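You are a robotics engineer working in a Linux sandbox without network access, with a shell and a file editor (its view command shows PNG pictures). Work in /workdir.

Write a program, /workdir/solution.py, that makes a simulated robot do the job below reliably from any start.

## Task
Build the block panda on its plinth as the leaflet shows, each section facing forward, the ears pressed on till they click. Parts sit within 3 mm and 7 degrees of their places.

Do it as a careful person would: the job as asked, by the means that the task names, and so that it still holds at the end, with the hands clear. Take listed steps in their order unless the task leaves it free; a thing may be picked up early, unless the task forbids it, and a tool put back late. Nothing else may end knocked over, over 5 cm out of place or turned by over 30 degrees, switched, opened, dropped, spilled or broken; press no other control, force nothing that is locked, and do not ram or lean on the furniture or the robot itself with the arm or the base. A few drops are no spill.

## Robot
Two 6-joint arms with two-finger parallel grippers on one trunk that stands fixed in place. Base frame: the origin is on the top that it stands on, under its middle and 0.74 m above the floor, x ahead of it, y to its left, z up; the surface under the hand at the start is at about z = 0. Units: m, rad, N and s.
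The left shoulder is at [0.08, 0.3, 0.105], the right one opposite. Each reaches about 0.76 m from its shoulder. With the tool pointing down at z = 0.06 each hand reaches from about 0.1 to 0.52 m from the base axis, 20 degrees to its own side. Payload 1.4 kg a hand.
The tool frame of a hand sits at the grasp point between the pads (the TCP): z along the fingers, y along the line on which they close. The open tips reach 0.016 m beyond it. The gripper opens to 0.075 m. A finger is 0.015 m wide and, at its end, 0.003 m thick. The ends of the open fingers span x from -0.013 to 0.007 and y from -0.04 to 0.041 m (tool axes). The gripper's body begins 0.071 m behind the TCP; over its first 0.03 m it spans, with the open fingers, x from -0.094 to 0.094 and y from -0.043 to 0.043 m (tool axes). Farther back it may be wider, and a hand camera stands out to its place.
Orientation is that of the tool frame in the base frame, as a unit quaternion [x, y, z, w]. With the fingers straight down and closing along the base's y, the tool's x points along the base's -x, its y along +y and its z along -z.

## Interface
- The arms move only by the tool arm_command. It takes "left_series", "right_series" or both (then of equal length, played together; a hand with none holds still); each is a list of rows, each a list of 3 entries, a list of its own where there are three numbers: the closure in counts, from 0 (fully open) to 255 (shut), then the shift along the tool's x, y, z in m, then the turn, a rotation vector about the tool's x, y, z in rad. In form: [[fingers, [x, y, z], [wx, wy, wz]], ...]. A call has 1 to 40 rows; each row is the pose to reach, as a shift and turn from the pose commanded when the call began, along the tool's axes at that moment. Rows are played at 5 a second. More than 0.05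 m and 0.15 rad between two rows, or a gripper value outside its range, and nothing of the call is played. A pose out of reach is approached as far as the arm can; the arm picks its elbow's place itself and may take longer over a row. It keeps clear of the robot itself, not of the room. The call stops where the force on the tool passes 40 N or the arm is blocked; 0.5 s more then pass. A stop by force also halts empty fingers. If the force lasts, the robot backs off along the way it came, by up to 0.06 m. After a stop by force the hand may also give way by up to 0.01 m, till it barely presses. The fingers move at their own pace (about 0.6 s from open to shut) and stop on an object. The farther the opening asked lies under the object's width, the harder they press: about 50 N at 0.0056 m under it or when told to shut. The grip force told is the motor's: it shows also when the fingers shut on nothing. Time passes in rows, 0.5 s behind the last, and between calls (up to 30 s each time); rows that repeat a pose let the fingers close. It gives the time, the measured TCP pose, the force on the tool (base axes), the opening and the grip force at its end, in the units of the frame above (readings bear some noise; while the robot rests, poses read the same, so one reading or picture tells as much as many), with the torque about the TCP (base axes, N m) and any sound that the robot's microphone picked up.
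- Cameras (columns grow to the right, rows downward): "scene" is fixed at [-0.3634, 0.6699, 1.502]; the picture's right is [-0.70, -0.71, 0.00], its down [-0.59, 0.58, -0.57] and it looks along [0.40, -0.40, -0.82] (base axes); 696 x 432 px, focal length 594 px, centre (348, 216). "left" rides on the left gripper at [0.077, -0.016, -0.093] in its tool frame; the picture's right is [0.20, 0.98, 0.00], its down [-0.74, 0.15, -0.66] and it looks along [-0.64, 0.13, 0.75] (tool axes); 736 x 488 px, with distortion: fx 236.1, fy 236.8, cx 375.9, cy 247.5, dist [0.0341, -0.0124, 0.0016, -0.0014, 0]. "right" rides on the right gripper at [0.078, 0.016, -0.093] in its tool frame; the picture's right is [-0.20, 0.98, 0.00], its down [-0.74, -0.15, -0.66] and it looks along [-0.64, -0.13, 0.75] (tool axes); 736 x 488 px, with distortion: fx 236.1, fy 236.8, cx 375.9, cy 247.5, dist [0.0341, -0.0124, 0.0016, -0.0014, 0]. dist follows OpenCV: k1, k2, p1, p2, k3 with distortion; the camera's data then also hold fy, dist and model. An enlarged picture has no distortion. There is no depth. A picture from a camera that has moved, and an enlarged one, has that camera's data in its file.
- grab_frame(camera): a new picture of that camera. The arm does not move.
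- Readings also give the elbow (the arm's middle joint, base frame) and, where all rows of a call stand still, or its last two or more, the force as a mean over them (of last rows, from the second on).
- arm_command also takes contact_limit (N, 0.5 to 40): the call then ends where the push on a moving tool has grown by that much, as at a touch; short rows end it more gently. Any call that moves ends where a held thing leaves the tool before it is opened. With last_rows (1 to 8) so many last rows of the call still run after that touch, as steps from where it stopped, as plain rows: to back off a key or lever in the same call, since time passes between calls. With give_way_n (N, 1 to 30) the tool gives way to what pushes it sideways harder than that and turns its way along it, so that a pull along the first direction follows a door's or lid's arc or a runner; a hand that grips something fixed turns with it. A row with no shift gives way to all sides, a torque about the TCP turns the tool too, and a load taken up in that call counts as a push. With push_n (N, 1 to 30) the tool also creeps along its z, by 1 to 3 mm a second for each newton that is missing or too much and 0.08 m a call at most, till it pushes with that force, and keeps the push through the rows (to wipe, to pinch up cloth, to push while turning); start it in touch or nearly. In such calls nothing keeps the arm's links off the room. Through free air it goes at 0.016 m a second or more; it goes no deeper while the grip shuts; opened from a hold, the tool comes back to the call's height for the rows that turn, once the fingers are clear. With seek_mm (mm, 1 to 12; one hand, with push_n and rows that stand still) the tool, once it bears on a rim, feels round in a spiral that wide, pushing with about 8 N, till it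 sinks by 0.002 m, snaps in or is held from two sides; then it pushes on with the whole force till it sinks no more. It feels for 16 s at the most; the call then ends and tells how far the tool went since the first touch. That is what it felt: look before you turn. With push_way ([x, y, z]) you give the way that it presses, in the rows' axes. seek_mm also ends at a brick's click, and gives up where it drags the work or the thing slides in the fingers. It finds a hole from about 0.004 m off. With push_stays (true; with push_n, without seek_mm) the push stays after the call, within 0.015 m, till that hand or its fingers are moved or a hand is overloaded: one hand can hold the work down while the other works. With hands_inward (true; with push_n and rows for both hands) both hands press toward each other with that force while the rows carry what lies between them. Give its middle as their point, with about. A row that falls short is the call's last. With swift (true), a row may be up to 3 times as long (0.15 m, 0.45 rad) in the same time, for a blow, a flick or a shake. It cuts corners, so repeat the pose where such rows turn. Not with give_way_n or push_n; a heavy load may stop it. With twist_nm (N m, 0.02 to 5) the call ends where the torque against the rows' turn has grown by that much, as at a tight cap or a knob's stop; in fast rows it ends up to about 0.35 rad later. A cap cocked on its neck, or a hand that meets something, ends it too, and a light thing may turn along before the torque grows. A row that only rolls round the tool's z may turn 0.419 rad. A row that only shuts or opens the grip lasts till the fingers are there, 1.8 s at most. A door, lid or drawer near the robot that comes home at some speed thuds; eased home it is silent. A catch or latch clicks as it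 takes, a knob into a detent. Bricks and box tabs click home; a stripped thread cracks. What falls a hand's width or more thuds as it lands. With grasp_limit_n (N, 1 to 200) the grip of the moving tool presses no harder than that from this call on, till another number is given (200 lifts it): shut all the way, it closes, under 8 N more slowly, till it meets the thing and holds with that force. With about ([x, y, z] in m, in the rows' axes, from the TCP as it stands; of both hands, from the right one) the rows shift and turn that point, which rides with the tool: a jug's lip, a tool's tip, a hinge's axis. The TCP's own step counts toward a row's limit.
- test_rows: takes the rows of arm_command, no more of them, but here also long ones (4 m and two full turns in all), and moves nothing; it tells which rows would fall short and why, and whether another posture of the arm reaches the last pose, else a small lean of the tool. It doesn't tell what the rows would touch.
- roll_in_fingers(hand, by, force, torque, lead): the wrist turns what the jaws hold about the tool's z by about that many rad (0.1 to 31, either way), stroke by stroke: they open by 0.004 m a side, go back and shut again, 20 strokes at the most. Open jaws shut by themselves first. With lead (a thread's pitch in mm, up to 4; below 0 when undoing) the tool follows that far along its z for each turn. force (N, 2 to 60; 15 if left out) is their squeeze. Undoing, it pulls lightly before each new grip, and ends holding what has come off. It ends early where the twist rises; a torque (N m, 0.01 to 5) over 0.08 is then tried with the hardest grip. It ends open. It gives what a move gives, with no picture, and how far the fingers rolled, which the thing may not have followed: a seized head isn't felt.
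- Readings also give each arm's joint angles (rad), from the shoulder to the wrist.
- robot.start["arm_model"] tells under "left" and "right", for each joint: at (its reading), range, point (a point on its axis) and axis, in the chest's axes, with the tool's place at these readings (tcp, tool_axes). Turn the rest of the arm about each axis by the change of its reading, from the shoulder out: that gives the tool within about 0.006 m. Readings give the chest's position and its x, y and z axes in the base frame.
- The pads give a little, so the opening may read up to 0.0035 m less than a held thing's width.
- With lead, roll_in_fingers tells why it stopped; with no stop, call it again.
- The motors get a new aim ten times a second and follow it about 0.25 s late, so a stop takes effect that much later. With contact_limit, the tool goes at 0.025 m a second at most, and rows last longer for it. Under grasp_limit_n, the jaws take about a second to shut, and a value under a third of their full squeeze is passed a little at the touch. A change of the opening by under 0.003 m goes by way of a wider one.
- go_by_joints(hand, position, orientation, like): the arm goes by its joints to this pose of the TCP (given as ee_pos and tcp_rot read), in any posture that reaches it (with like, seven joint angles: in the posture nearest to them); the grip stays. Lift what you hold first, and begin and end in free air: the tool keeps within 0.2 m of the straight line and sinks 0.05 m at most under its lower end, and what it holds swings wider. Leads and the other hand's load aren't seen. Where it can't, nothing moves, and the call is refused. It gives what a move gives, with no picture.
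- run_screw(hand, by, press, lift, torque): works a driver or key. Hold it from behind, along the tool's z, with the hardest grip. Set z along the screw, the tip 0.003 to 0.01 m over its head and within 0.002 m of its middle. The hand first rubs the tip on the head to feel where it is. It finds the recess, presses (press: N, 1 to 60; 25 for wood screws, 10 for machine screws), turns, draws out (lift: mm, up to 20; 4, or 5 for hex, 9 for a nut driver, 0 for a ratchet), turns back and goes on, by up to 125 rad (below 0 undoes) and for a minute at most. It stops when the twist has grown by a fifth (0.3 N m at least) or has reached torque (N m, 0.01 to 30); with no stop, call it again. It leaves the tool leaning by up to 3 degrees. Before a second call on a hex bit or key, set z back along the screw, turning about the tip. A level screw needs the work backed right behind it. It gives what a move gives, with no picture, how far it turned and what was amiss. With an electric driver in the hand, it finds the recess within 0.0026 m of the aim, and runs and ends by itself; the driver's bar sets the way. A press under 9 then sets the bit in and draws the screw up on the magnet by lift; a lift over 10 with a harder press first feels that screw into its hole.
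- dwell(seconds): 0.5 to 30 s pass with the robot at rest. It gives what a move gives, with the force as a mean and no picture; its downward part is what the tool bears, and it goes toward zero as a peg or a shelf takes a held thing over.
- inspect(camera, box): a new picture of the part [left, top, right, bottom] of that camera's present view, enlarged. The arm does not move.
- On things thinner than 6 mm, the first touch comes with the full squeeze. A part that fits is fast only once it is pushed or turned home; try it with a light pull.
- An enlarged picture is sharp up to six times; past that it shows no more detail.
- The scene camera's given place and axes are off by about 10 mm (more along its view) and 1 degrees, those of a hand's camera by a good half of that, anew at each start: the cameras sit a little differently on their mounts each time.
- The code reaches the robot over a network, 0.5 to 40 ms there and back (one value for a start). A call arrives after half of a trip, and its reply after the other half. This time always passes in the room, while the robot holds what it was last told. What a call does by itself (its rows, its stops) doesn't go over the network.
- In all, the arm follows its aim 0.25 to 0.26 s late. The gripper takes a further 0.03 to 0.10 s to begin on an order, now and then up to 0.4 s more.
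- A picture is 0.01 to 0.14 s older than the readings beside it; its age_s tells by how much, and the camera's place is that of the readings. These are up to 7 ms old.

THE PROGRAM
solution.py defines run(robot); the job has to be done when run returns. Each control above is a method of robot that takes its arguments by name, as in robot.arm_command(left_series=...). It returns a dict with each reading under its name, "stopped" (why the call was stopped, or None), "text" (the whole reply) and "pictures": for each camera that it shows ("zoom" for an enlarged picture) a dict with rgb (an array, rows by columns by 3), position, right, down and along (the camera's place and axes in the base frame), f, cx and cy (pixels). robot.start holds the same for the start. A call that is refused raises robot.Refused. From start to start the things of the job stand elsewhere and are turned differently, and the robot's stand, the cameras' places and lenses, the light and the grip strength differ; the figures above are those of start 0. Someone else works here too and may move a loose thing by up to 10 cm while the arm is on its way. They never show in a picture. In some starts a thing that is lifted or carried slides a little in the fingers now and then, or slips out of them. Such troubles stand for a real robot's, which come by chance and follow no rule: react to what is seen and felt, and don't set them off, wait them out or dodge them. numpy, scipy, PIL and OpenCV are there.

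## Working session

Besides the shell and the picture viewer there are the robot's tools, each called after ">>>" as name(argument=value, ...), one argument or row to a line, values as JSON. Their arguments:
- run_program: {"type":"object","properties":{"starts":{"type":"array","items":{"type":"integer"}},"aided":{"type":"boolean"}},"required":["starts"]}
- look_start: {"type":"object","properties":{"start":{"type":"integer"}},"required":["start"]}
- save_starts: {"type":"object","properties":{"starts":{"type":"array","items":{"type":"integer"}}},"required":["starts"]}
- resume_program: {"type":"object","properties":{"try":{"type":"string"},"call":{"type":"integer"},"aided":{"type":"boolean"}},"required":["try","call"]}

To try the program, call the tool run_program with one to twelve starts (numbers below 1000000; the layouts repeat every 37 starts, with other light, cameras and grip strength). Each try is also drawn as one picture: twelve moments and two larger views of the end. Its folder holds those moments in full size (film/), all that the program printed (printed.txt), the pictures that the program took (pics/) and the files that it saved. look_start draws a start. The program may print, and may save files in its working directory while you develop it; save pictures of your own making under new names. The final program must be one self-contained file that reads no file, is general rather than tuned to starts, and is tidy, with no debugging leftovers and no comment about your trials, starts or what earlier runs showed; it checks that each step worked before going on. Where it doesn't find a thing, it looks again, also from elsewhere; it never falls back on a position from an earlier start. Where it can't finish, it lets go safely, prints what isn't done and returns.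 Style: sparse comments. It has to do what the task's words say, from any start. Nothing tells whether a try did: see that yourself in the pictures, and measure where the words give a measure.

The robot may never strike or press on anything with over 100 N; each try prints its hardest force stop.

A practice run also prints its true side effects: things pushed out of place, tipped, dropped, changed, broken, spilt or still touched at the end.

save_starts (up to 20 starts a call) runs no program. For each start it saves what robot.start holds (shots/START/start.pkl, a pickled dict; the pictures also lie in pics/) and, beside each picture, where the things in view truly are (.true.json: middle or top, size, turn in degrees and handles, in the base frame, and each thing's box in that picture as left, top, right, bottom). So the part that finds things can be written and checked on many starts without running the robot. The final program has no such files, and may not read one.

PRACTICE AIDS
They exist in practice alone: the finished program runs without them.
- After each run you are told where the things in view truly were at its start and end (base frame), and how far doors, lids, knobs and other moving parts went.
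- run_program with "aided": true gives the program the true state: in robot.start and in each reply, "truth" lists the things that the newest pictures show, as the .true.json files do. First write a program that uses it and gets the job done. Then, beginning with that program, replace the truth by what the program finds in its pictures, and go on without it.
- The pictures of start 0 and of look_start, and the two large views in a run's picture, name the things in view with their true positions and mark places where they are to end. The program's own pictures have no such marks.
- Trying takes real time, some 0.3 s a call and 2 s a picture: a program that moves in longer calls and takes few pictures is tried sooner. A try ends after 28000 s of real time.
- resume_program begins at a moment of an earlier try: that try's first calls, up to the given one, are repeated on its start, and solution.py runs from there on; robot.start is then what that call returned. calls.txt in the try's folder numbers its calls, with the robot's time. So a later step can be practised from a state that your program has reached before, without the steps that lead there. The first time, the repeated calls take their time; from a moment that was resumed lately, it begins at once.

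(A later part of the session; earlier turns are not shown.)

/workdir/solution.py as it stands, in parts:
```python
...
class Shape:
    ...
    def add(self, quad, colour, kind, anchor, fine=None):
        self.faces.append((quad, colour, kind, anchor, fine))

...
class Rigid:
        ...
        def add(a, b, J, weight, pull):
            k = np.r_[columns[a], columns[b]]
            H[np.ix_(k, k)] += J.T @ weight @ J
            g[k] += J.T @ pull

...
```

View /workdir/m.png

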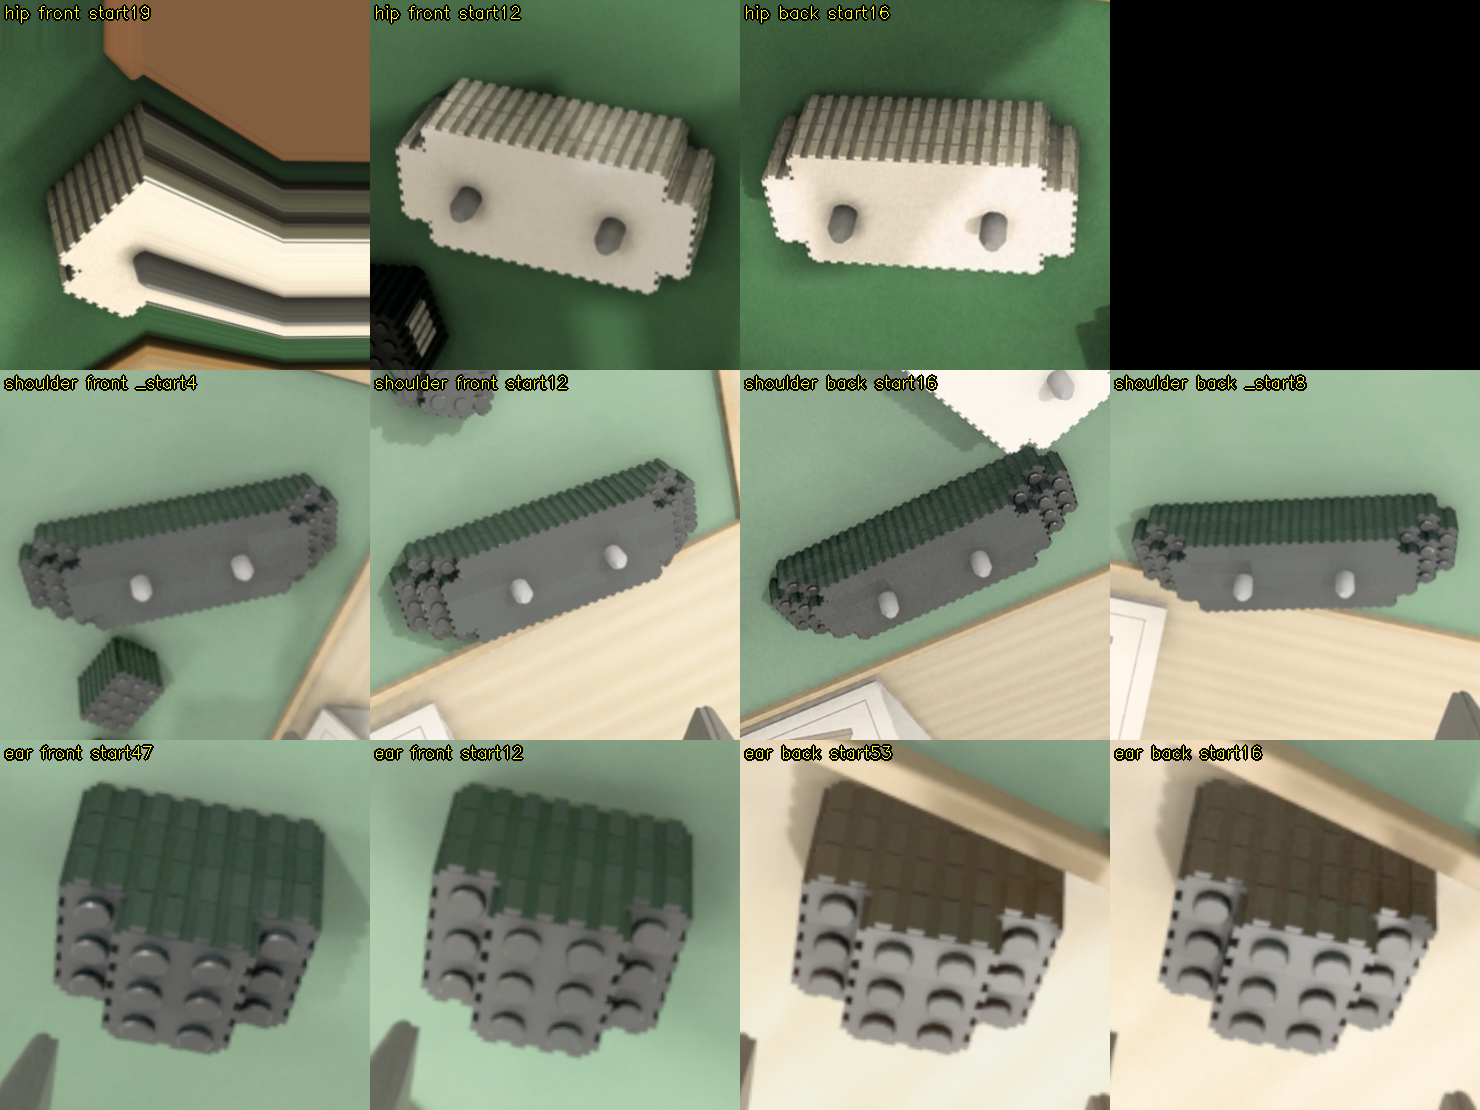

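```bash
cd /workdir; grep AUDIT runs/028_start53/detail.txt runs/028_start47/detail.txt runs/028_start50/detail.txt runs/028_start45/detail.txt| cut -c1-420; ls runs/*/end.pkl; for r in runs/0{19,2}*; do if [ -f $r/end.pkl ]; then echo $r; grep -E "^audit|^hip" $r/printed.txt | cut -c1-400; fi; done
```

```text
runs/028_start53/detail.txt:AUDIT 33s pl 0.0,0.0,0.0,0.0 | hi -0.1,0.3,0.0,0.3 | be -0.3,0.3,-0.0,0.5 | ar 0.4,-0.2,0.0,-0.2 | ar -0.0,-0.0,0.0,-0.1 | le -0.4,-0.1,0.0,-0.1 | le -0.0,0.6,0.0,0.3 | fo -0.3,-0.1,0.1,-0.4 | fo 0.1,0.7,0.1,0.6 | sh 0.1,0.3,-0.0,0.3 | sc 0.4,0.6,-0.1,0.4 | sn 0.7,1.1,-0.1,0.4 | ey 1.2,1.4,-0.1,0.2 | he 1.3,1.2,-0.0,-0.9 | ea 1.6,1.4,-0.1,-1.1 | ea 1.2,0.9,-0.0,-1.4
runs/028_start47/detail.txt:AUDIT 27s pl 0.0,0.0,0.0,0.0 | hi -0.1,0.6,0.0,0.1 | be -0.3,1.0,0.0,0.2 | ar 0.2,-0.1,0.0,-0.0 | ar -0.3,0.2,0.0,-0.2 | le -0.3,0.3,0.0,-0.3 | le 0.4,0.3,0.0,0.3 | fo -0.7,0.2,0.1,-0.4 | fo 0.6,0.8,0.0,0.4 | sh -0.8,1.3,0.0,0.4 | sc -1.3,1.5,0.0,0.1 | sn -1.8,2.0,0.0,0.1 | ey -2.0,2.5,0.0,0.0 | he -1.8,2.8,0.0,0.2 | ea -1.8,2.7,0.1,-0.1 | ea -1.8,2.9,0.1,0.1
runs/028_start47/detail.txt:AUDIT 26s pl 0.0,0.0,0.0,0.0 | hi -0.2,0.8,0.0,0.2 | be -0.4,1.1,0.1,0.4 | ar 0.4,-0.2,0.0,-0.0 | ar -0.3,-0.1,0.0,-0.1 | le -0.2,0.2,0.0,-0.2 | le 0.6,0.1,0.0,0.2 | fo -0.5,0.1,0.0,-0.3 | fo 0.8,0.6,0.0,0.1 | sh -0.6,1.2,0.1,0.3 | sc -1.0,1.4,0.1,0.1 | sn -0.8,1.6,0.1,-0.3 | ey -0.5,1.4,0.1,-0.4 | he -0.1,1.1,0.1,-0.8 | ea -0.1,1.5,0.1,-1.1 | ea -0.0,0.5,0.1,-1.2
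runs/028_start50/detail.txt:AUDIT 28s pl 0.0,0.0,0.0,0.0 | hi 0.7,-0.1,0.1,0.2 | be 1.0,-0.2,0.1,0.1 | ar 0.4,-0.1,-0.0,0.5 | ar -0.2,0.1,0.0,0.1 | le 0.1,-0.0,0.0,0.1 | le -0.2,0.2,0.0,-0.3 | fo -0.2,-0.0,0.1,0.1 | fo -0.5,0.5,0.1,-0.3 | sh 1.4,-0.7,0.1,0.1 | sc 1.9,-1.0,0.0,0.2 | sn 2.3,-1.3,0.1,0.4 | ey 2.8,-1.5,0.1,0.2 | he 3.3,-1.8,0.1,-0.1 | ea 3.3,-1.8,0.0,-0.2 | ea 3.3,-1.9,0.1,-0.1
runs/028_start50/detail.txt:AUDIT 29s pl 0.0,0.0,0.0,0.0 | hi 0.4,0.0,0.0,0.5 | be 0.7,-0.1,0.1,0.9 | ar 0.2,0.0,0.0,-0.0 | ar -0.1,0.0,-0.0,0.0 | le 0.0,-0.1,0.0,0.2 | le -0.2,0.1,0.0,-0.2 | fo -0.1,-0.2,0.1,0.3 | fo -0.6,0.3,0.1,-0.3 | sh 0.6,-0.6,0.1,0.4 | sc 0.2,-0.2,0.0,0.4 | sn -0.3,-0.1,-0.0,0.5 | ey -0.4,0.6,0.0,-0.4 | he -0.2,0.1,0.0,-0.1 | ea -0.1,0.1,0.0,-0.0 | ea -0.2,0.1,0.1,-0.2
runs/028_start45/detail.txt:AUDIT 26s pl 0.0,0.0,0.0,0.0 | hi -0.3,0.3,0.0,0.1 | be -0.7,0.3,0.1,0.3 | ar -0.0,0.1,0.0,-0.1 | ar -0.3,-0.2,-0.0,-0.4 | le -0.1,0.8,0.0,-0.0 | le -0.4,0.7,0.0,-0.2 | fo 0.2,1.5,0.1,0.1 | fo -0.2,1.4,0.0,-0.1 | sh -0.7,0.6,0.1,0.3 | sc -1.2,0.4,0.1,0.4 | sn -1.6,0.2,0.1,0.2 | ey -1.8,-0.0,0.1,-0.1 | he -1.8,-0.1,0.0,-0.2 | ea -1.8,0.1,0.0,-0.3 | ea -1.8,-0.2,-0.0,-0.1
runs/021_start10/end.pkl
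runs/021_start14/end.pkl
runs/021_start15/end.pkl
runs/021_start17/end.pkl
runs/021_start3/end.pkl
runs/021_start6/end.pkl
runs/022_start3/end.pkl
runs/023_start12/end.pkl
runs/023_start16/end.pkl
runs/023_start4/end.pkl
runs/023_start5/end.pkl
runs/023_start7/end.pkl
runs/023_start8/end.pkl
runs/024_start18/end.pkl
runs/024_start19/end.pkl
runs/024_start3/end.pkl
runs/024_start7/end.pkl
runs/021_start10
hip 1.0/0 (1.0/0) bel 0.9/1 (0.1/1) arm 0.5/0 (0.5/0) arm 0.5/0 (0.5/0) leg 0.8/1 (0.8/1) leg 1.0/0 (1.0/0) foo 0.5/0 (1.4/1) foo 1.6/0 (1.1/0) sho 1.0/1 (0.1/0) sca 0.1/1 (1.1/0) sno 1.0/0 (1.0/1) eye 1.0/0 (0.0/0) hea 2.0/0 (1.0/0) ear 2.1/0 (0.5/0) ear 2.1/0 (0.5/0)
runs/021_start14
hip 0.0/0 (0.0/0) bel 1.0/0 (1.0/0) arm 0.5/0 (0.5/0) arm 0.5/0 (0.5/0) leg 0.2/0 (0.2/0) leg 0.2/1 (0.2/1) foo 0.5/0 (0.5/0) foo 1.3/0 (0.9/1) sho 1.4/0 (1.0/0) sca 1.4/0 (0.0/0) sno 2.2/0 (1.0/0) eye 2.2/0 (0.0/0) hea 2.8/0 (1.0/0) ear 2.9/1 (0.5/1) ear 2.9/1 (0.5/1)
runs/021_start15
hip 0.7/0 (0.7/0) bel 0.7/0 (0.1/0) arm 1.0/1 (1.0/1) arm 0.8/1 (0.8/1) leg 0.7/0 (0.7/0) leg 0.6/0 (0.6/0) foo 0.8/0 (0.8/0) foo 1.1/0 (0.7/0) sho 2.1/0 (1.5/0) sca 1.3/1 (1.0/1) sno 2.1/0 (0.9/1) eye 2.1/1 (1.0/1) hea 2.1/1 (0.0/0) ear 2.0/1 (0.6/0) ear 3.6/0 (1.0/1)
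runs/021_start17
hip 0.5/0 (0.5/0) bel 0.8/0 (0.3/0) arm 0.6/0 (0.6/0) arm 1.2/0 (1.2/0) leg 46.9/1 (46.9/1) leg 0.6/1 (0.6/1) foo 0.9/1 (46.7/0) foo 0.9/1 (0.6/0) sho 0.5/0 (0.3/0) sca 0.8/0 (0.3/0) sno 1.5/0 (1.0/0) eye 1.3/0 (0.3/0) hea 1.3/0 (0.0/0) ear 2.0/0 (1.0/0) ear 1.5/0 (0.6/0)
runs/021_start3
hip 0.5/1 (0.5/1) bel 0.7/1 (0.2/0) arm 0.9/1 (0.9/1) arm 0.5/1 (0.5/1) leg 0.8/1 (0.8/1) leg 0.7/0 (0.7/0) foo 2.0/1 (1.0/0) foo 0.8/0 (1.0/0) sho 1.5/2 (0.8/1) sca 2.0/2 (1.0/0) sno 2.2/2 (0.1/0) eye 3.0/2 (0.9/0) hea 3.0/3 (0.0/1) ear 2.5/2 (0.7/1) ear 3.5/2 (0.7/1)
runs/021_start6
hip 0.4/0 (0.4/0) bel 0.9/0 (1.2/0) arm 1.0/0 (1.0/0) arm 1.2/0 (1.2/0) leg 0.6/0 (0.6/0) leg 1.0/0 (1.0/0) foo 1.5/0 (1.0/0) foo 1.1/0 (0.9/0) sho 0.6/0 (0.6/0) sca 0.8/0 (0.4/0) sno 0.7/0 (0.6/0) eye 1.7/0 (1.4/0) hea 1.7/0 (0.0/0) ear 2.1/1 (0.7/1) ear 1.8/2 (0.8/2)
runs/022_start3
audit 0.0 1.8 1.3 0.5 1.0 1.2 1.8 1.9 0.4 1.7 2.7 2.0 3.8 4.1 2.5 3.4
audit 0.0 1.6 0.9 0.7 1.3 1.0 3.0 1.6 0.3 0.8 0.7 0.7 0.9 1.3 1.0 2.0
hip 0.5/1 (0.5/1) bel 0.7/1 (0.2/0) arm 0.6/1 (0.6/1) arm 0.5/1 (0.5/1) leg 0.8/1 (0.8/1) leg 0.7/0 (0.7/0) foo 2.0/1 (1.0/0) foo 0.8/0 (1.0/0) sho 0.5/2 (0.2/1) sca 1.1/1 (1.3/1) sno 1.1/1 (0.2/0) eye 2.4/1 (1.6/0) hea 2.1/1 (1.0/0) ear 2.0/0 (0.7/1) ear 2.4/0 (0.6/1)
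runs/023_start12
audit 0.0 0.6 1.2 0.6 0.2 0.9 0.5 1.1 1.0 1.7 2.2 2.9 3.2 3.7 4.2 3.3
audit 0.0 0.7 1.1 0.7 0.3 0.9 0.4 1.3 0.9 1.5 1.2 1.2 0.7 0.6 0.6 0.7
hip 1.0/0 (1.0/0) bel 2.0/0 (1.0/0) arm 1.1/0 (1.1/0) arm 1.5/0 (1.5/0) leg 1.0/0 (1.0/0) leg 1.3/0 (1.3/0) foo 1.4/0 (1.1/0) foo 1.4/0 (0.5/0) sho 2.2/0 (1.0/0) sca 2.2/0 (0.0/0) sno 1.4/0 (1.0/0) eye 1.0/0 (1.0/0) hea 1.0/0 (0.0/0) ear 1.5/0 (1.1/0) ear 1.1/0 (0.5/0)
runs/023_start16
audit 0.0 0.3 0.3 0.1 0.5 0.4 0.3 0.7 0.6 0.4 0.1 0.4 0.9 1.4 2.0 1.3
hip 1.0/0 (1.0/0) bel 1.0/0 (0.0/0) arm 1.1/0 (1.1/0) arm 0.5/0 (0.5/0) leg 0.2/0 (0.2/0) leg 0.8/0 (0.8/0) foo 1.4/0 (1.5/0) foo 0.9/0 (0.5/0) sho 1.0/0 (0.0/0) sca 1.0/0 (0.0/0) sno 0.1/1 (1.1/1) eye 1.0/1 (1.0/0) hea 1.4/1 (1.0/0) ear 2.3/1 (0.7/0) ear 1.5/1 (0.8/0)
runs/023_start4
audit 0.0 0.1 0.4 0.1 0.6 0.3 0.1 0.6 0.4 0.5 0.8 1.1 1.2 1.3 0.7 1.5
hip 0.0/0 (0.0/0) bel 0.0/0 (0.0/0) arm 0.5/0 (0.5/0) arm 0.5/0 (0.5/0) leg 0.2/0 (0.2/0) leg 0.8/0 (0.8/0) foo 0.5/1 (0.5/1) foo 0.9/1 (0.5/1) sho 0.0/0 (0.0/0) sca 0.0/0 (0.0/0) sno 1.4/0 (1.4/0) eye 1.4/0 (0.0/0) hea 1.0/1 (1.0/1) ear 1.1/1 (0.8/0) ear 2.1/0 (0.7/1)
runs/023_start5
audit 0.0 0.3 0.7 0.7 0.3 0.8 0.2 1.4 0.3 1.1 1.7 1.9 2.1 2.1 2.0 2.4
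audit 0.0 0.3 0.7 0.5 0.4 0.6 0.2 1.2 0.2 1.1 1.7 1.4 1.1 1.4 1.4 1.7
hip 1.0/1 (1.0/1) bel 0.9/1 (0.1/0) arm 0.5/0 (0.5/0) arm 1.1/1 (1.1/1) leg 1.3/1 (1.3/1) leg 0.2/0 (0.2/0) foo 1.4/0 (0.6/1) foo 0.5/1 (0.5/1) sho 1.4/1 (1.0/0) sca 2.2/1 (0.9/0) sno 2.2/0 (0.0/1) eye 1.4/0 (1.0/0) hea 2.2/0 (1.0/0) ear 2.3/0 (0.5/0) ear 2.3/0 (0.5/0)
runs/023_start7
audit 0.0 0.8 1.2 0.9 0.3 0.5 0.1 0.7 0.3 1.2 1.4 0.9 0.9 1.0 1.3 0.9
hip 0.1/0 (0.1/0) bel 1.1/1 (1.2/1) arm 0.7/0 (0.7/0) arm 1.3/0 (1.3/0) leg 0.7/0 (0.7/0) leg 1.0/0 (1.0/0) foo 1.0/0 (0.5/0) foo 0.5/0 (1.0/0) sho 1.3/0 (0.3/1) sca 1.9/0 (0.8/0) sno 1.5/0 (1.0/0) eye 0.7/0 (0.8/0) hea 1.7/0 (1.0/0) ear 1.2/1 (1.1/1) ear 1.0/0 (1.0/0)
runs/023_start8
hip 177.3/14 (177.3/14) bel 171.9/40 (304.0/54) arm 117.1/50 (117.1/50) arm 208.9/50 (208.9/50) leg 131.5/1 (131.5/1) leg 173.3/1 (173.3/1) foo 213.2/71 (238.6/70) foo 241.8/71 (238.6/70) sho 267.0/22 (413.9/62) sca 276.4/90 (509.9/112) sno 357.5/37 (548.9/53) eye 328.0/170 (638.4/133) hea 311.4/0 (125.3/170) ear 257.4/30 (179.2/30) ear 237.5/30 (235.9/30)
runs/024_start18
hip 172.5/16 (172.5/16) bel 370.6/167 (511.1/177) arm 190.6/68 (190.6/68) arm 289.9/68 (289.9/68) leg 235.8/64 (235.8/64) leg 224.7/64 (224.7/64) foo 268.4/57 (384.7/7) foo 229.9/124 (364.5/60) sho 155.0/90 (503.6/103) sca 328.0/29 (177.8/119) sno 511.9/75 (224.3/46) eye 326.8/0 (589.4/75) hea 242.8/120 (161.1/120) ear 248.6/16 (385.9/136) ear 245.1/86 (140.1/154)
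runs/024_start19
hip 184.0/12 (184.0/12) bel 184.6/0 (340.7/12) arm 182.9/65 (182.9/65) arm 228.0/179 (228.0/179) leg 136.4/147 (136.4/147) leg 120.1/147 (120.1/147) foo 153.5/162 (249.9/15) foo 166.6/162 (249.9/15) sho 366.0/83 (535.6/83) sca 294.6/89 (467.3/172) sno 309.7/1 (139.8/90) eye 321.3/133 (520.1/134) hea 373.9/150 (128.0/17) ear 285.4/34 (583.2/176) ear 274.5/10 (115.5/160)
runs/024_start3
hip trouble the hip is not where it was call 167
hip upright again 2 call 202
hip 289.0/86 (289.0/86) bel 205.1/23 (104.5/109) arm 182.0/86 (182.0/86) arm 218.6/86 (218.6/86) leg 162.1/113 (162.1/113) leg 166.8/113 (166.8/113) foo 176.0/70 (356.4/177) foo 183.3/70 (356.4/177) sho 296.9/62 (478.4/85) sca 212.1/90 (405.4/28) sno 526.5/4 (409.5/94) eye 363.8/86 (227.7/90) hea 383.2/86 (76.2/0) ear 290.0/81 (540.1/167) ear 313.3/81 (603.9/167)
runs/024_start7
hip 318.0/21 (318.0/21) bel 199.8/59 (512.9/80) arm 165.7/179 (165.7/179) arm 101.0/177 (101.0/177) leg 175.7/60 (175.7/60) leg 221.2/60 (221.2/60) foo 107.4/0 (278.6/60) foo 87.3/0 (278.6/60) sho 351.3/2 (464.1/61) sca 362.8/149 (683.7/151) sno 331.1/124 (664.6/25) eye 384.1/51 (632.0/175) hea 361.9/31 (96.1/20) ear 268.7/48 (321.5/79) ear 301.9/48 (263.3/79)
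```

```bash
cd /workdir; sed -n 60,120p src/a_base.py; cat src/d_vision.py
```

```text
    U, _, V = np.linalg.svd(rot(d[3:]) @ M[:3, :3])
    return frame(M[:3, 3] + d[:3], U @ V)


def offset(A, B):
    """The nudge that takes A to B."""
    return np.r_[B[:3, 3] - A[:3, 3], rotvec(B[:3, :3] @ A[:3, :3].T)]


def lever(arm):
    """The matrix that turns a nudge about one point into the same nudge about a point that far away."""
    return np.block([[np.eye(3), np.cross(arm, np.eye(3))], [np.zeros((3, 3)), np.eye(3)]])


def norm(v, axis=-1):
    return np.linalg.norm(v, axis=axis)


def unit(v):
    return np.asarray(v, float) / norm(v)


def about(point, v):
    """The turn by a rotation vector about a point."""
    return frame(point) @ frame(R=rot(v)) @ frame(-point)


def swing(a, b):
    """The rotation vector that takes the unit vector a to b."""
    axis = np.cross(a, b)
    return axis * np.arctan2(norm(axis), np.dot(a, b)) / max(norm(axis), 1e-9)


def nearest_axis(M, way):
    """That one of the six axis directions of M which lies closest to the way."""
    return max([*M[:3, :3].T, *-M[:3, :3].T], key=lambda axis: axis @ way)


def heading(M):
    return np.arctan2(M[1, 0] - M[0, 1], M[0, 0] + M[1, 1])


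def corners(lo, hi):
    return np.array(list(itertools.product(*zip(lo, hi))), float)


def spaced(a, b, step):
    return np.linspace(a, b, int(np.ceil(np.max(abs(np.subtract(b, a))) / step - 1e-6)) + 1)


def skin(lo, hi, step):
    """Points all over the outside of a box."""
    P = np.array(list(itertools.product(*[spaced(a, b, step) for a, b in zip(lo, hi)])))
    return P[(np.isclose(P, lo) | np.isclose(P, hi)).any(1)]
# ---------------------------------------------------------------- pictures

AROUND = np.array([unit(d) for d in itertools.product((-1, 0, 1), repeat=3) if any(d)])


class View:
    """A pinhole picture; pose takes camera axes to the base frame."""

    def __init__(self, rgb, K, pose, valid=None):
        self.rgb, self.K, self.pose = rgb, K, pose
        self.size = rgb.shape[1::-1]
        self.valid = np.ones(rgb.shape[:2], np.float32) if valid is None else valid

    def project(self, P):
        X = apply(inv(self.pose), P) @ self.K.T
        return X[..., :2] / np.maximum(X[..., 2:], 1e-3)

    def pixels(self):
        return np.moveaxis(np.indices(self.valid.shape)[::-1], 0, -1)

    def rays(self, uv):
        uv = np.asarray(uv, float)
        return np.concatenate([uv, np.ones_like(uv[..., :1])], -1) @ (self.pose[:3, :3] @ np.linalg.inv(self.K)).T

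    def on_level(self, uv, z):
        d, eye = self.rays(uv), self.pose[:3, 3]
        return eye + d * ((z - eye[2]) / np.minimum(d[..., 2:], -1e-3))

    def warped(self, R, K, size):
        H = K @ R.T @ self.pose[:3, :3] @ np.linalg.inv(self.K)
        rgb = self.rgb
        if K[0, 0] < .7 * self.K[0, 0]:
            rgb = cv2.GaussianBlur(rgb, (0, 0), .45 * self.K[0, 0] / K[0, 0])
        rgb = cv2.warpPerspective(rgb, H, size, flags=cv2.INTER_LINEAR, borderMode=cv2.BORDER_REPLICATE)
        return View(rgb, K, frame(self.pose[:3, 3], R), cv2.warpPerspective(self.valid, H, size))

    def facing(self, point, radius, pixel):
        """The picture as a camera aimed at the point would see it, with a pixel of that size there."""
        z = point - self.pose[:3, 3]
        f = norm(z) / pixel
        z = unit(z)
        x = unit(np.cross(self.pose[:3, 1], z))
        n = int(radius / pixel)
        return self.warped(np.c_[x, np.cross(z, x), z], np.array([[f, 0, n], [0, f, n], [0, 0, 1]]), (2 * n + 1,) * 2)

    def cover(self, S):
        """The pixels on which these solids show."""
        mask = np.zeros(self.valid.shape, np.uint8)
        for s in S:
            P = skin(-s[12:15], s[12:15], max(.03, s[12:15].max() / 6)) @ s[:9].reshape(3, 3).T + s[9:12]
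            P = (P[:, None] + s[15] * AROUND).reshape(-1, 3)
            P = P[(P - self.pose[:3, 3]) @ self.pose[:3, 2] > .015]
            if len(P):
                cv2.fillConvexPoly(mask, cv2.convexHull(np.clip(self.project(P), -9e3, 9e3).astype(np.int32)), 1)
        return mask > 0

    def scaled(self, k):
        K = np.array([[k, 0, (k - 1) / 2], [0, k, (k - 1) / 2], [0, 0, 1]]) @ self.K
        return self.warped(self.pose[:3, :3], K, tuple(int(n * k) for n in self.size))


class Drawing:
    """Bodies, given as (shape, pose), as the view would show them; face 0 is the background."""

    def __init__(self, view, bodies, fine, over=1):
        K = np.array([[over, 0, (over - 1) / 2], [0, over, (over - 1) / 2], [0, 0, 1]]) @ view.K
        size = np.array(view.size) * over
        self.face = np.zeros(size[::-1], np.int32)
        eye, to_camera = view.pose[:3, 3], inv(view.pose)
        planes, body, group, colour, kind = [[[0, 0, 1e-3]]], [[-1]], [[0]], [[OTHER]], [[0]]
        faces = groups = 1
        for b in far_to_near(bodies, eye):
            shape, pose = bodies[b]
            m, e, M = shape.detail[fine], apply(inv(pose), eye), to_camera @ pose
            reach = ((m['quads'][:, 0] - e) * m['normal']).sum(1)
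            front = np.flatnonzero(reach < -1e-5)
            X = apply(M, m['quads'][front]) @ K.T
            uv = np.clip(X[..., :2] / np.maximum(X[..., 2:], 1e-3), -2e4, 2e4)
            keep = (X[..., 2].min(1) > 4 * MM) & (uv.max(1) > 0).all(1) & (uv.min(1) < size).all(1)
            front, uv = front[keep], uv[keep]
            away = m['anchor'][front] - e
            order = np.lexsort((norm(m['quads'][front].mean(1)[:, :2] - e[:2]), np.round(abs(away[:, 2]), 6),
                                np.round(norm(away[:, :2]), 6)))[::-1]
            front = front[order]
            for n, quad in enumerate(np.round(uv[order] * 16).astype(np.int32), faces):
                cv2.fillConvexPoly(self.face, quad, n, cv2.LINE_8, 4)
            planes.append(m['normal'][front] @ M[:3, :3].T @ np.linalg.inv(view.K) / reach[front, None])
            body.append(np.full(len(front), b))
            group.append(m['group'][front] + groups)
            colour.append(m['colour'])
            kind.append(m['kind'])
            faces, groups = faces + len(front), groups + len(m['colour'])
        self.planes, self.body, self.group, self.colour, self.kind = map(
            np.concatenate, (planes, body, group, colour, kind))


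def far_to_near(bodies, eye):
    """An order of drawing, from the plane that parts each two bodies best."""
    n = len(bodies)
    hides = np.zeros((n, n), bool)
    if n > 1:
        points = np.array([apply(M, corners(s.lo, s.hi)) for s, M in bodies])
        aim = points.mean(1) - eye
        wide = np.array([s.radius + PEG_HEIGHT for s, _ in bodies]) / norm(aim)
        aim /= norm(aim)[:, None]
        near = np.arccos(np.clip(aim @ aim.T, -1, 1)) < wide[:, None] + wide
        for a, b in zip(*np.nonzero(np.triu(near, 1))):
            axes = np.c_[bodies[a][1][:3, :3], bodies[b][1][:3, :3]]
            axes = np.c_[axes, -axes]
            end, start = (points[a] @ axes).max(0), (points[b] @ axes).min(0)
            k = np.argmax(start - end)
            if eye @ axes[:, k] > (start[k] + end[k]) / 2:
                hides[b, a] = True
            else:
                hides[a, b] = True
    order, left = [], list(range(n))
    while left:
        order.append(min(left, key=lambda i: hides[i, left].sum()))
        left.remove(order[-1])
    return order


OPPONENT = np.array([[.33, .34, .33], [1., -1., 0.], [.35, .35, -.7]], np.float32)


def smooth(image, sigma):
    return cv2.GaussianBlur(image, (0, 0), sigma)


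def grown(mask, radius):
    disc = cv2.getStructuringElement(cv2.MORPH_ELLIPSE, (2 * int(round(radius)) + 1,) * 2)
    return cv2.dilate(mask.astype(np.uint8), disc) > 0


def local_colours(image, group, weight, count, tile):
    """For each tile and group of faces, the mean colour which that group has around the tile."""
    h, w = group.shape
    ny, nx = h // tile + 1, w // tile + 1
    index = ((np.arange(h) // tile)[:, None] * nx + np.arange(w) // tile) * count + group
    sums = np.stack([np.bincount(index.ravel(), (weight * c).ravel(), ny * nx * count)
                     for c in (*cv2.split(image), 1)], -1).astype(np.float32).reshape(ny, nx, count * 4)
    total = 0
    for sigma, share in ((.8, 1), (2.5, 3e-3), (30, 1e-5)):
        A, B = [np.exp(-.5 * ((np.arange(n)[:, None] - np.arange(n)) / sigma) ** 2).astype(np.float32) for n in (ny, nx)]
        total = total + share * (B @ (A @ sums.reshape(ny, -1)).reshape(sums.shape))
    total = total.reshape(-1, 4)
    return total[:, :3] / (total[:, 3:] + 1e-12), index - group


class Template:
    """The drawn edges of each moving set of bodies, coloured from the picture itself."""

    def __init__(self, view, bodies, sets, blur, fine, by_class=False):
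        over = 2
        d = Drawing(view, bodies, fine, over)
        face = d.face[::over, ::over]
        group = d.group[face]
        disc = cv2.getStructuringElement(cv2.MORPH_ELLIPSE, (2 * int(1.3 * blur + .5) + 1,) * 2)
        small = group.astype(np.uint16)
        edge = cv2.dilate(small, disc) != cv2.erode(small, disc)
        if by_class:
            image = classify(view.rgb) @ CLASS_FEATURES
            table = CLASS_FEATURES[d.colour]
            drawn = table[d.group][d.face]
        else:
            image = view.rgb.astype(np.float32) @ OPPONENT.T
            used, index = np.unique(d.group, return_inverse=True)
            weight = view.valid * np.where(edge, .03, 1).astype(np.float32)
            table, base = local_colours(image, index[face], weight, len(used), max(12, int(5 * blur)))
            drawn = table[np.repeat(np.repeat(base, over, 0), over, 1) + index[d.face]]
        drawn = smooth(cv2.resize(drawn, view.size, interpolation=cv2.INTER_AREA), np.hypot(blur, .7))
        self.image = smooth(image, blur)
        self.noise = smooth(((self.image - drawn) ** 2).sum(2), 2 * blur + 2)
        self.drawn, self.body, self.kind = drawn, d.body[face], d.kind[group]

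        # An edge moves with the nearest surface beside it.
        v, u = np.nonzero(edge & (smooth(view.valid, blur + 1) > .97))
        step = max(1, int(blur))
        keep = (u + 3 * v) % (step * step) == 0
        u, v = u[keep], v[keep]
        r = len(disc) // 2
        around = np.array([(0, 0)] + [(round(r * np.cos(a)), round(r * np.sin(a))) for a in np.arange(8) * np.pi / 4])
        uu, vv = np.clip(u + around[:, :1], 0, view.size[0] - 1), np.clip(v + around[:, 1:], 0, view.size[1] - 1)
        faces = face[vv, uu]
        plane = d.planes[faces]
        nearness = plane[..., 0] * uu + plane[..., 1] * vv + plane[..., 2]
        best = nearness.argmax(0), np.arange(len(u))
        owner = d.body[faces[best]]
        points = view.pose[:3, 3] + view.rays(np.c_[u, v]) / nearness[best][:, None]
        slope = np.stack([cv2.Sobel(drawn, cv2.CV_32F, 1 - k, k, scale=1 / 8)[v, u] for k in (0, 1)], -1)
        self.view, self.parts = view, []
        for members in sets:
            k = np.isin(owner, members)
            self.parts.append((points[k], drawn[v[k], u[k]], slope[k], self.noise[v[k], u[k]]))
        self.share = step * step / (4 * np.pi * (blur ** 2 + 2))
        self.floor = (.15 if by_class else 3.) ** 2

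    def equations(self, n, motion, pivot):
        """Normal equations for a further nudge of set n, which has made that motion since it was drawn."""
        points, drawn, slope, noise = self.parts[n]
        if len(points) < 10:
            return np.zeros((6, 6)), np.zeros(6)
        view, points = self.view, apply(motion, points)
        uv = view.project(points).astype(np.float32)
        error = sample(self.image, uv) - drawn
        weight = self.share / (self.floor + .7 * noise + .3 * (error ** 2).sum(1))
        depth = (points - view.pose[:3, 3]) @ view.pose[:3, 2]
        P = view.K @ view.pose[:3, :3].T
        J = (P[:2] - uv[:, :, None] * P[2]) / depth[:, None, None]
        J = slope @ np.concatenate([J, np.cross((points - pivot)[:, None], J)], 2)
        J, weight = J.reshape(-1, 6), np.repeat(weight, 3)
        return (J.T * weight) @ J, -(J.T * weight) @ error.ravel()


def sample(image, uv):
    n = len(uv)
    grid = np.resize(uv, (n // 512 + 1, 512, 2))
    return cv2.remap(image, grid, None, cv2.INTER_LINEAR, borderMode=cv2.BORDER_REPLICATE).reshape(-1, 3)[:n]


# Colour class, weight, then the means, spreads and correlations of (brightness, red over green, green over blue).
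COLOUR_MODEL = np.array([
    [WHITE, .27, 4.43, .025, .141, .33, .040, .031, .12, -.35, .02],
    [WHITE, .72, 5.25, .033, .082, .24, .020, .029, -.31, -.54, .38],
    [BLACK, .41, 3.03, -.260, .255, .36, .107, .088, .10, -.06, -.71],
    [BLACK, .14, 3.46, .106, .259, .40, .065, .085, -.15, -.30, .66],
    [BLACK, .45, 4.00, -.014, .072, .34, .033, .027, .38, -.11, -.12],
    [RED, .12, 3.60, 1.07, .325, .33, .268, .071, .02, -.29, -.16],
    [RED, .18, 4.50, .923, .118, .29, .235, .035, -.70, -.53, .60],
    [YELLOW, .10, 4.37, .303, 1.54, .38, .045, .514, -.62, -.40, .60],
    [GREY, .15, 4.55, .048, .070, .35, .043, .036, -.30, -.40, .63],
    [BROWN, .15, 3.81, .130, .418, .42, .135, .093, .08, -.40, .49],
    [BROWN, .85, 4.50, .296, .351, .22, .037, .062, .09, .12, .78],
    [MAT, .03, 3.91, -.249, .299, .24, .032, .029, .18, -.05, -.28],
    [MAT, 1.95, 4.50, -.291, .305, .25, .023, .020, -.20, .11, -.47],
    [WOOD, 1.95, 5.02, .129, .258, .23, .017, .026, -.20, -.29, .22],
    [WOOD, .05, 5.42, .051, .221, .14, .039, .038, -.50, -.04, .23],
    [OTHER, .3, 4.8, 0, .2, 1.2, .8, .8, 0, 0, 0]])
CLASS_FEATURES = np.array([[1, 0, 0], [0, 1, 0], [0, 0, 1], [.3, -.5, .5], [.6, .4, 0], [0, 0, -1],
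                           [0, 0, 0], [0, 0, 0], [0, 0, 0]], np.float32)
# Which classes a face of each colour may show as, what with glare and reflections.
LOOKS_LIKE = np.array([[1, .08, 0, 0, .8, 0, 0, 0, .1], [.2, 1, 0, 0, .8, .05, 0, 0, .1], [.05, .05, 1, 0, .05, .1, 0, 0, .5],
                       [.05, 0, 0, 1, .05, .2, 0, .1, .5], [1, .6, .1, 0, 1, .05, 0, 0, .1], [.05, .1, 0, 0, .1, 1, 0, .05, .1]],
                      np.float32)


def colour_features(rgb):
    r, g, b = cv2.split(np.log(rgb.astype(np.float32) + 8))
    return np.stack([(r + g + b) / 3, r - g, g - b], -1)


def quadratic_terms(x):
    return np.concatenate([x, x * x, x * np.roll(x, 1, -1), np.ones_like(x[..., :1])], -1)


def colour_weights():
    rows = []
    for _, weight, *mean, s0, s1, s2, r01, r02, r12 in COLOUR_MODEL:
        A = np.linalg.inv(np.outer([s0, s1, s2], [s0, s1, s2]) * [[1, r01, r02], [r01, 1, r12], [r02, r12, 1]])
        rows.append([*A @ mean, *-np.diag(A) / 2, -A[0, 2], -A[0, 1], -A[1, 2],
                     np.log(weight * np.linalg.det(A) ** .5) - mean @ A @ mean / 2])
    return np.float32(rows).T, np.eye(9, dtype=np.float32)[COLOUR_MODEL[:, 0].astype(int)]


COLOUR_WEIGHTS, COLOUR_CLASS = colour_weights()


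def classify(rgb):
    """For each pixel, how likely each colour class is."""
    x = quadratic_terms(colour_features(rgb).reshape(-1, 3))
    p = np.exp(np.maximum(x @ COLOUR_WEIGHTS, -40)) @ COLOUR_CLASS
    return (p / p.sum(1, keepdims=True)).reshape(*rgb.shape[:2], 9)


def colour_cast(view):
    """The gains that give the mat and the table top their usual hues."""
    x = colour_features(smooth(view.rgb, 1))[view.valid > .9]
    shifts = [np.zeros((1, 3))]
    for usual, within in (((4.5, -.291, .305), (.5, .09, .15)), ((5.05, .129, .258), (.4, .06, .1))):
        shifts.append((x - usual)[(abs(x - usual) < within).all(1)])
    _, red, blue = np.median(np.concatenate(shifts), 0)
    return np.exp([-red, 0, blue])


def spread(shift_mm, turn_deg):
    """The information matrix of a pose known to within these amounts."""
    return np.diag(1 / np.r_[np.broadcast_to(shift_mm, 3) * MM, np.broadcast_to(turn_deg, 3) * DEG] ** 2)


class Rigid:
    """Bodies that move as one, with a belief about their common pose."""

    def __init__(self, pose, bodies, belief):
        self.pose = self.expected = pose
        self.bodies, self.belief = bodies, belief
        self.seen = np.zeros((6, 6))

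    def placed(self):
        return [(shape, self.pose @ M) for shape, M in self.bodies]


def apart(A, B):
    d = offset(A, B)
    return norm(d[:3]) + .03 * norm(d[3:])


def align(view, rigids, fixed, stages):
    """Moves the rigids till their drawing fits the picture. A stage is (scale, blur, fine, by class, most rounds)."""
    ends = np.cumsum([len(r.bodies) for r in rigids])
    sets = [range(e - len(r.bodies), e) for r, e in zip(rigids, ends)]
    for scale, blur, fine, by_class, rounds in stages:
        scaled = view if scale == 1 else view.scaled(scale)
        for _ in range(rounds):
            drawn = [r.pose for r in rigids]
            template = Template(scaled, [b for r in rigids for b in r.placed()] + fixed, sets, blur, fine, by_class)
            for n, r in enumerate(rigids):
                for _ in range(6):
                    r.seen, pull = template.equations(n, r.pose @ inv(drawn[n]), r.pose[:3, 3])
                    step = np.linalg.solve(r.seen + r.belief, pull - r.belief @ offset(r.expected, r.pose))
                    r.pose = nudge(r.pose, step)
                    if norm(step[:3]) + .05 * norm(step[3:]) < .03 * MM:
                        break
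            if all(apart(r.pose, pose) < .15 * MM * blur / scale for r, pose in zip(rigids, drawn)):
                break


def align_jointly(views, rigids, bases):
    """Moves the cameras and the rigids, of one body each, till the drawings fit all the pictures.
    A rigid's belief is about its pose on its base; one that has no base stays where it is."""
    size = 6 * (len(rigids) + len(views))
    columns = np.arange(size).reshape(-1, 6)
    for blur in [2.5] * 3 + [1.5] * 4 + [1] * 5:
        H, g = np.diag(np.full(size, 1e3)), np.zeros(size)

        def add(a, b, J, weight, pull):
            k = np.r_[columns[a], columns[b]]
            H[np.ix_(k, k)] += J.T @ weight @ J
            g[k] += J.T @ pull

        for n, (r, b) in enumerate(zip(rigids, bases)):
            if b is None:
                H[columns[n], columns[n]] += 1e14
            else:
                base = rigids[b]
                way = offset(r.pose, base.pose @ inv(base.expected) @ r.expected)
                add(n, b, np.c_[np.eye(6), -lever(r.pose[:3, 3] - base.pose[:3, 3])], r.belief, r.belief @ way)
        for v, view in enumerate(views, len(rigids)):
            template = Template(view, [r.placed()[0] for r in rigids], range(len(rigids)), blur, True)
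            for n, r in enumerate(rigids):
                seen, pull = template.equations(n, HERE, r.pose[:3, 3])
                add(n, v, np.c_[np.eye(6), lever(r.pose[:3, 3])], seen / 10, pull / 10)
        steps = np.linalg.solve(H, g).reshape(-1, 6)
        for r, step in zip(rigids, steps):
            r.pose = nudge(r.pose, step)
        for view, step in zip(views, steps[len(rigids):]):
            view.pose = inv(nudge(HERE, step)) @ view.pose


COARSE = [(.25, 2, False, True, 1), (.25, 1.5, False, False, 1)]
ROUGH = [(.25, 1, False, False, 3)]
MIDDLE = [(.5, 1.5, True, False, 2), (.5, 1, True, False, 3)]
FINE = [(1, 1.5, True, False, 2), (1, 1, True, False, 3)]


def gains(view, others=()):
    """For each pixel and paint, the evidence that it shows that paint rather than bare ground or one of the others."""
    p = classify(smooth(view.rgb, .6))
    paint = p @ LOOKS_LIKE.T
    ground = p[..., MAT] + p[..., WOOD]
    if others:
        d = Drawing(view, others, False)
        colour = d.colour[d.group[d.face]]
        for c in np.unique(colour[colour <= BROWN]):
            ground = np.where(grown(colour == c, 1), np.maximum(ground, paint[..., c] * .3), ground)
    return np.log((paint + .08) / (ground[..., None] + .08)) * view.valid[..., None]


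def slide(view, gain, bodies, reach):
    """The best score of the drawn bodies within so many pixels of their place, and the shift that has it."""
    d = Drawing(view, bodies, False)
    colour = d.colour[d.group[d.face]]
    x, y, w, h = cv2.boundingRect((colour <= BROWN).astype(np.uint8))
    if not w:
        return -np.inf, np.zeros(2)
    score = 0
    for c in np.unique(colour[colour <= BROWN]):
        field = cv2.copyMakeBorder(gain[..., c], *[reach] * 4, cv2.BORDER_CONSTANT)[y:y + h + 2 * reach, x:x + w + 2 * reach]
        score = score + cv2.matchTemplate(field, np.float32(colour[y:y + h, x:x + w] == c), cv2.TM_CCORR)
    u = np.arange(-reach, reach + 1)
    _, best, _, at = cv2.minMaxLoc(np.float32(score - .02 * np.hypot(u, u[:, None])))
    return best, np.array(at) - reach


Match = collections.namedtuple('Match', 'seen colour edges gain misfit')


def match(view, bodies, others=()):
    """How much of the bodies shows, how well their colours and edges agree with the picture, and two sums for comparing."""
    t = Template(view, [*bodies, *others], [], 1., True)
    alone, shown = Drawing(view, bodies, False), (t.body >= 0) & (t.body < len(bodies))
    inside = shown * view.valid
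    paint = np.minimum(alone.colour[alone.group[alone.face]], BROWN)
    gain = np.take_along_axis(gains(view, others), paint[..., None], 2)[..., 0]

    def energy(image):
        return sum((cv2.Sobel(image, cv2.CV_32F, 1 - k, k, scale=1 / 8) ** 2).sum(2) for k in (0, 1))
    whole, left = (np.log1p(energy(image) / 2) * (smooth(view.valid, 2) > .97) for image in (t.image, t.image - t.drawn))
    near = grown(shown, 4) & grown(~np.isin(t.kind, (UNDERSIDE, GROOVE)), 2)
    return Match(inside.sum() / ((alone.face > 0).sum() + 1), ((gain > 0) * inside).sum() / (inside.sum() + 1),
                 1 - left[near].sum() / (whole[near].sum() + 1), (gain * inside).sum(), left.sum())


def level_starts(*reaches):
    return [np.r_[np.cos(a), np.sin(a), 0, 0, 0, 0] * reach for reach in reaches for a in np.arange(6) * np.pi / 3]


def refit(view, rigid, others, starts, good=.22):
    """Aligns the rigid in three ways and, unless they agree on a good fit, from further starts; tells how well it fits."""
    def fit_of(trial):
        return match(small, trial.placed(), others)

    def cost(trial):
        way = offset(rigid.pose, trial.pose)
        return match(view, trial.placed(), others).misfit + 60 * np.sqrt(way @ rigid.belief @ way)

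    small, fits, reached, still = view.scaled(.5), [], [], np.zeros(6)
    pixel = (rigid.pose[:3, 3] - view.pose[:3, 3]) @ view.pose[:3, 2] / small.K[0, 0]
    by_colour = np.r_[view.pose[:3, :2] @ slide(small, gains(small, others), rigid.placed(), 20)[1] * pixel, 0, 0, 0]
    for n, (d, stages) in enumerate([(still, []), (by_colour, []), (still, COARSE + ROUGH), *[(d, ROUGH) for d in starts]]):
        trial = Rigid(rigid.pose, rigid.bodies, rigid.belief)
        trial.pose = nudge(rigid.pose, d)
        align(view, [trial], others, stages + MIDDLE)
        if all(apart(trial.pose, pose) > 1 * MM for pose in reached):
            reached.append(trial.pose)
            align(view, [trial], others, FINE)
            fits += [trial] * all(apart(trial.pose, other.pose) > 1.2 * MM for other in fits)
        if n == 2 and len(fits) == 1 and fit_of(fits[0]).edges > good:
            break
    best = min(fits, key=cost) if len(fits) > 1 else fits[0]
    rigid.pose, rigid.seen = best.pose, best.seen
    return fit_of(best)
```

```bash
cd /workdir; awk '{ if (length>120) a++; if (length>130) b++ } END {print NR, a, b}' solution.py; awk 'length>125 {print FILENAME":"FNR": "length}' src/*.py | wc -l; python -m pyflakes solution.py 2>&1 | head; python - <<'EOF'
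import ast,re,collections
s=open('/workdir/solution.py').read();t=ast.parse(s)
names=set()
for n in ast.walk(t):
    if isinstance(n,(ast.FunctionDef,ast.ClassDef)): names.add(n.name)
    if isinstance(n,ast.Name) and isinstance(n.ctx,ast.Store): names.add(n.id)
    if isinstance(n,ast.Attribute) and isinstance(n.ctx,ast.Store): names.add(n.attr)
    if isinstance(n,ast.arg): names.add(n.arg)
print([n for n in names if len(re.findall(r'\b'+n+r'\b',s))<2])
for f in ast.walk(t):
    if isinstance(f,ast.FunctionDef):
        st={n.id for n in ast.walk(f) if isinstance(n,ast.Name) and isinstance(n.ctx,ast.Store)}|{a.arg for a in f.args.args}
        ld={n.id for n in ast.walk(f) if isinstance(n,ast.Name) and isinstance(n.ctx,ast.Load)}
        u=st-ld-{'_','self'}
        if u: print(f.name,u)
EOF
```

```text
2684 44 4
16
python3.13: No module named pyflakes
[]
finger_shape {'level'}
```

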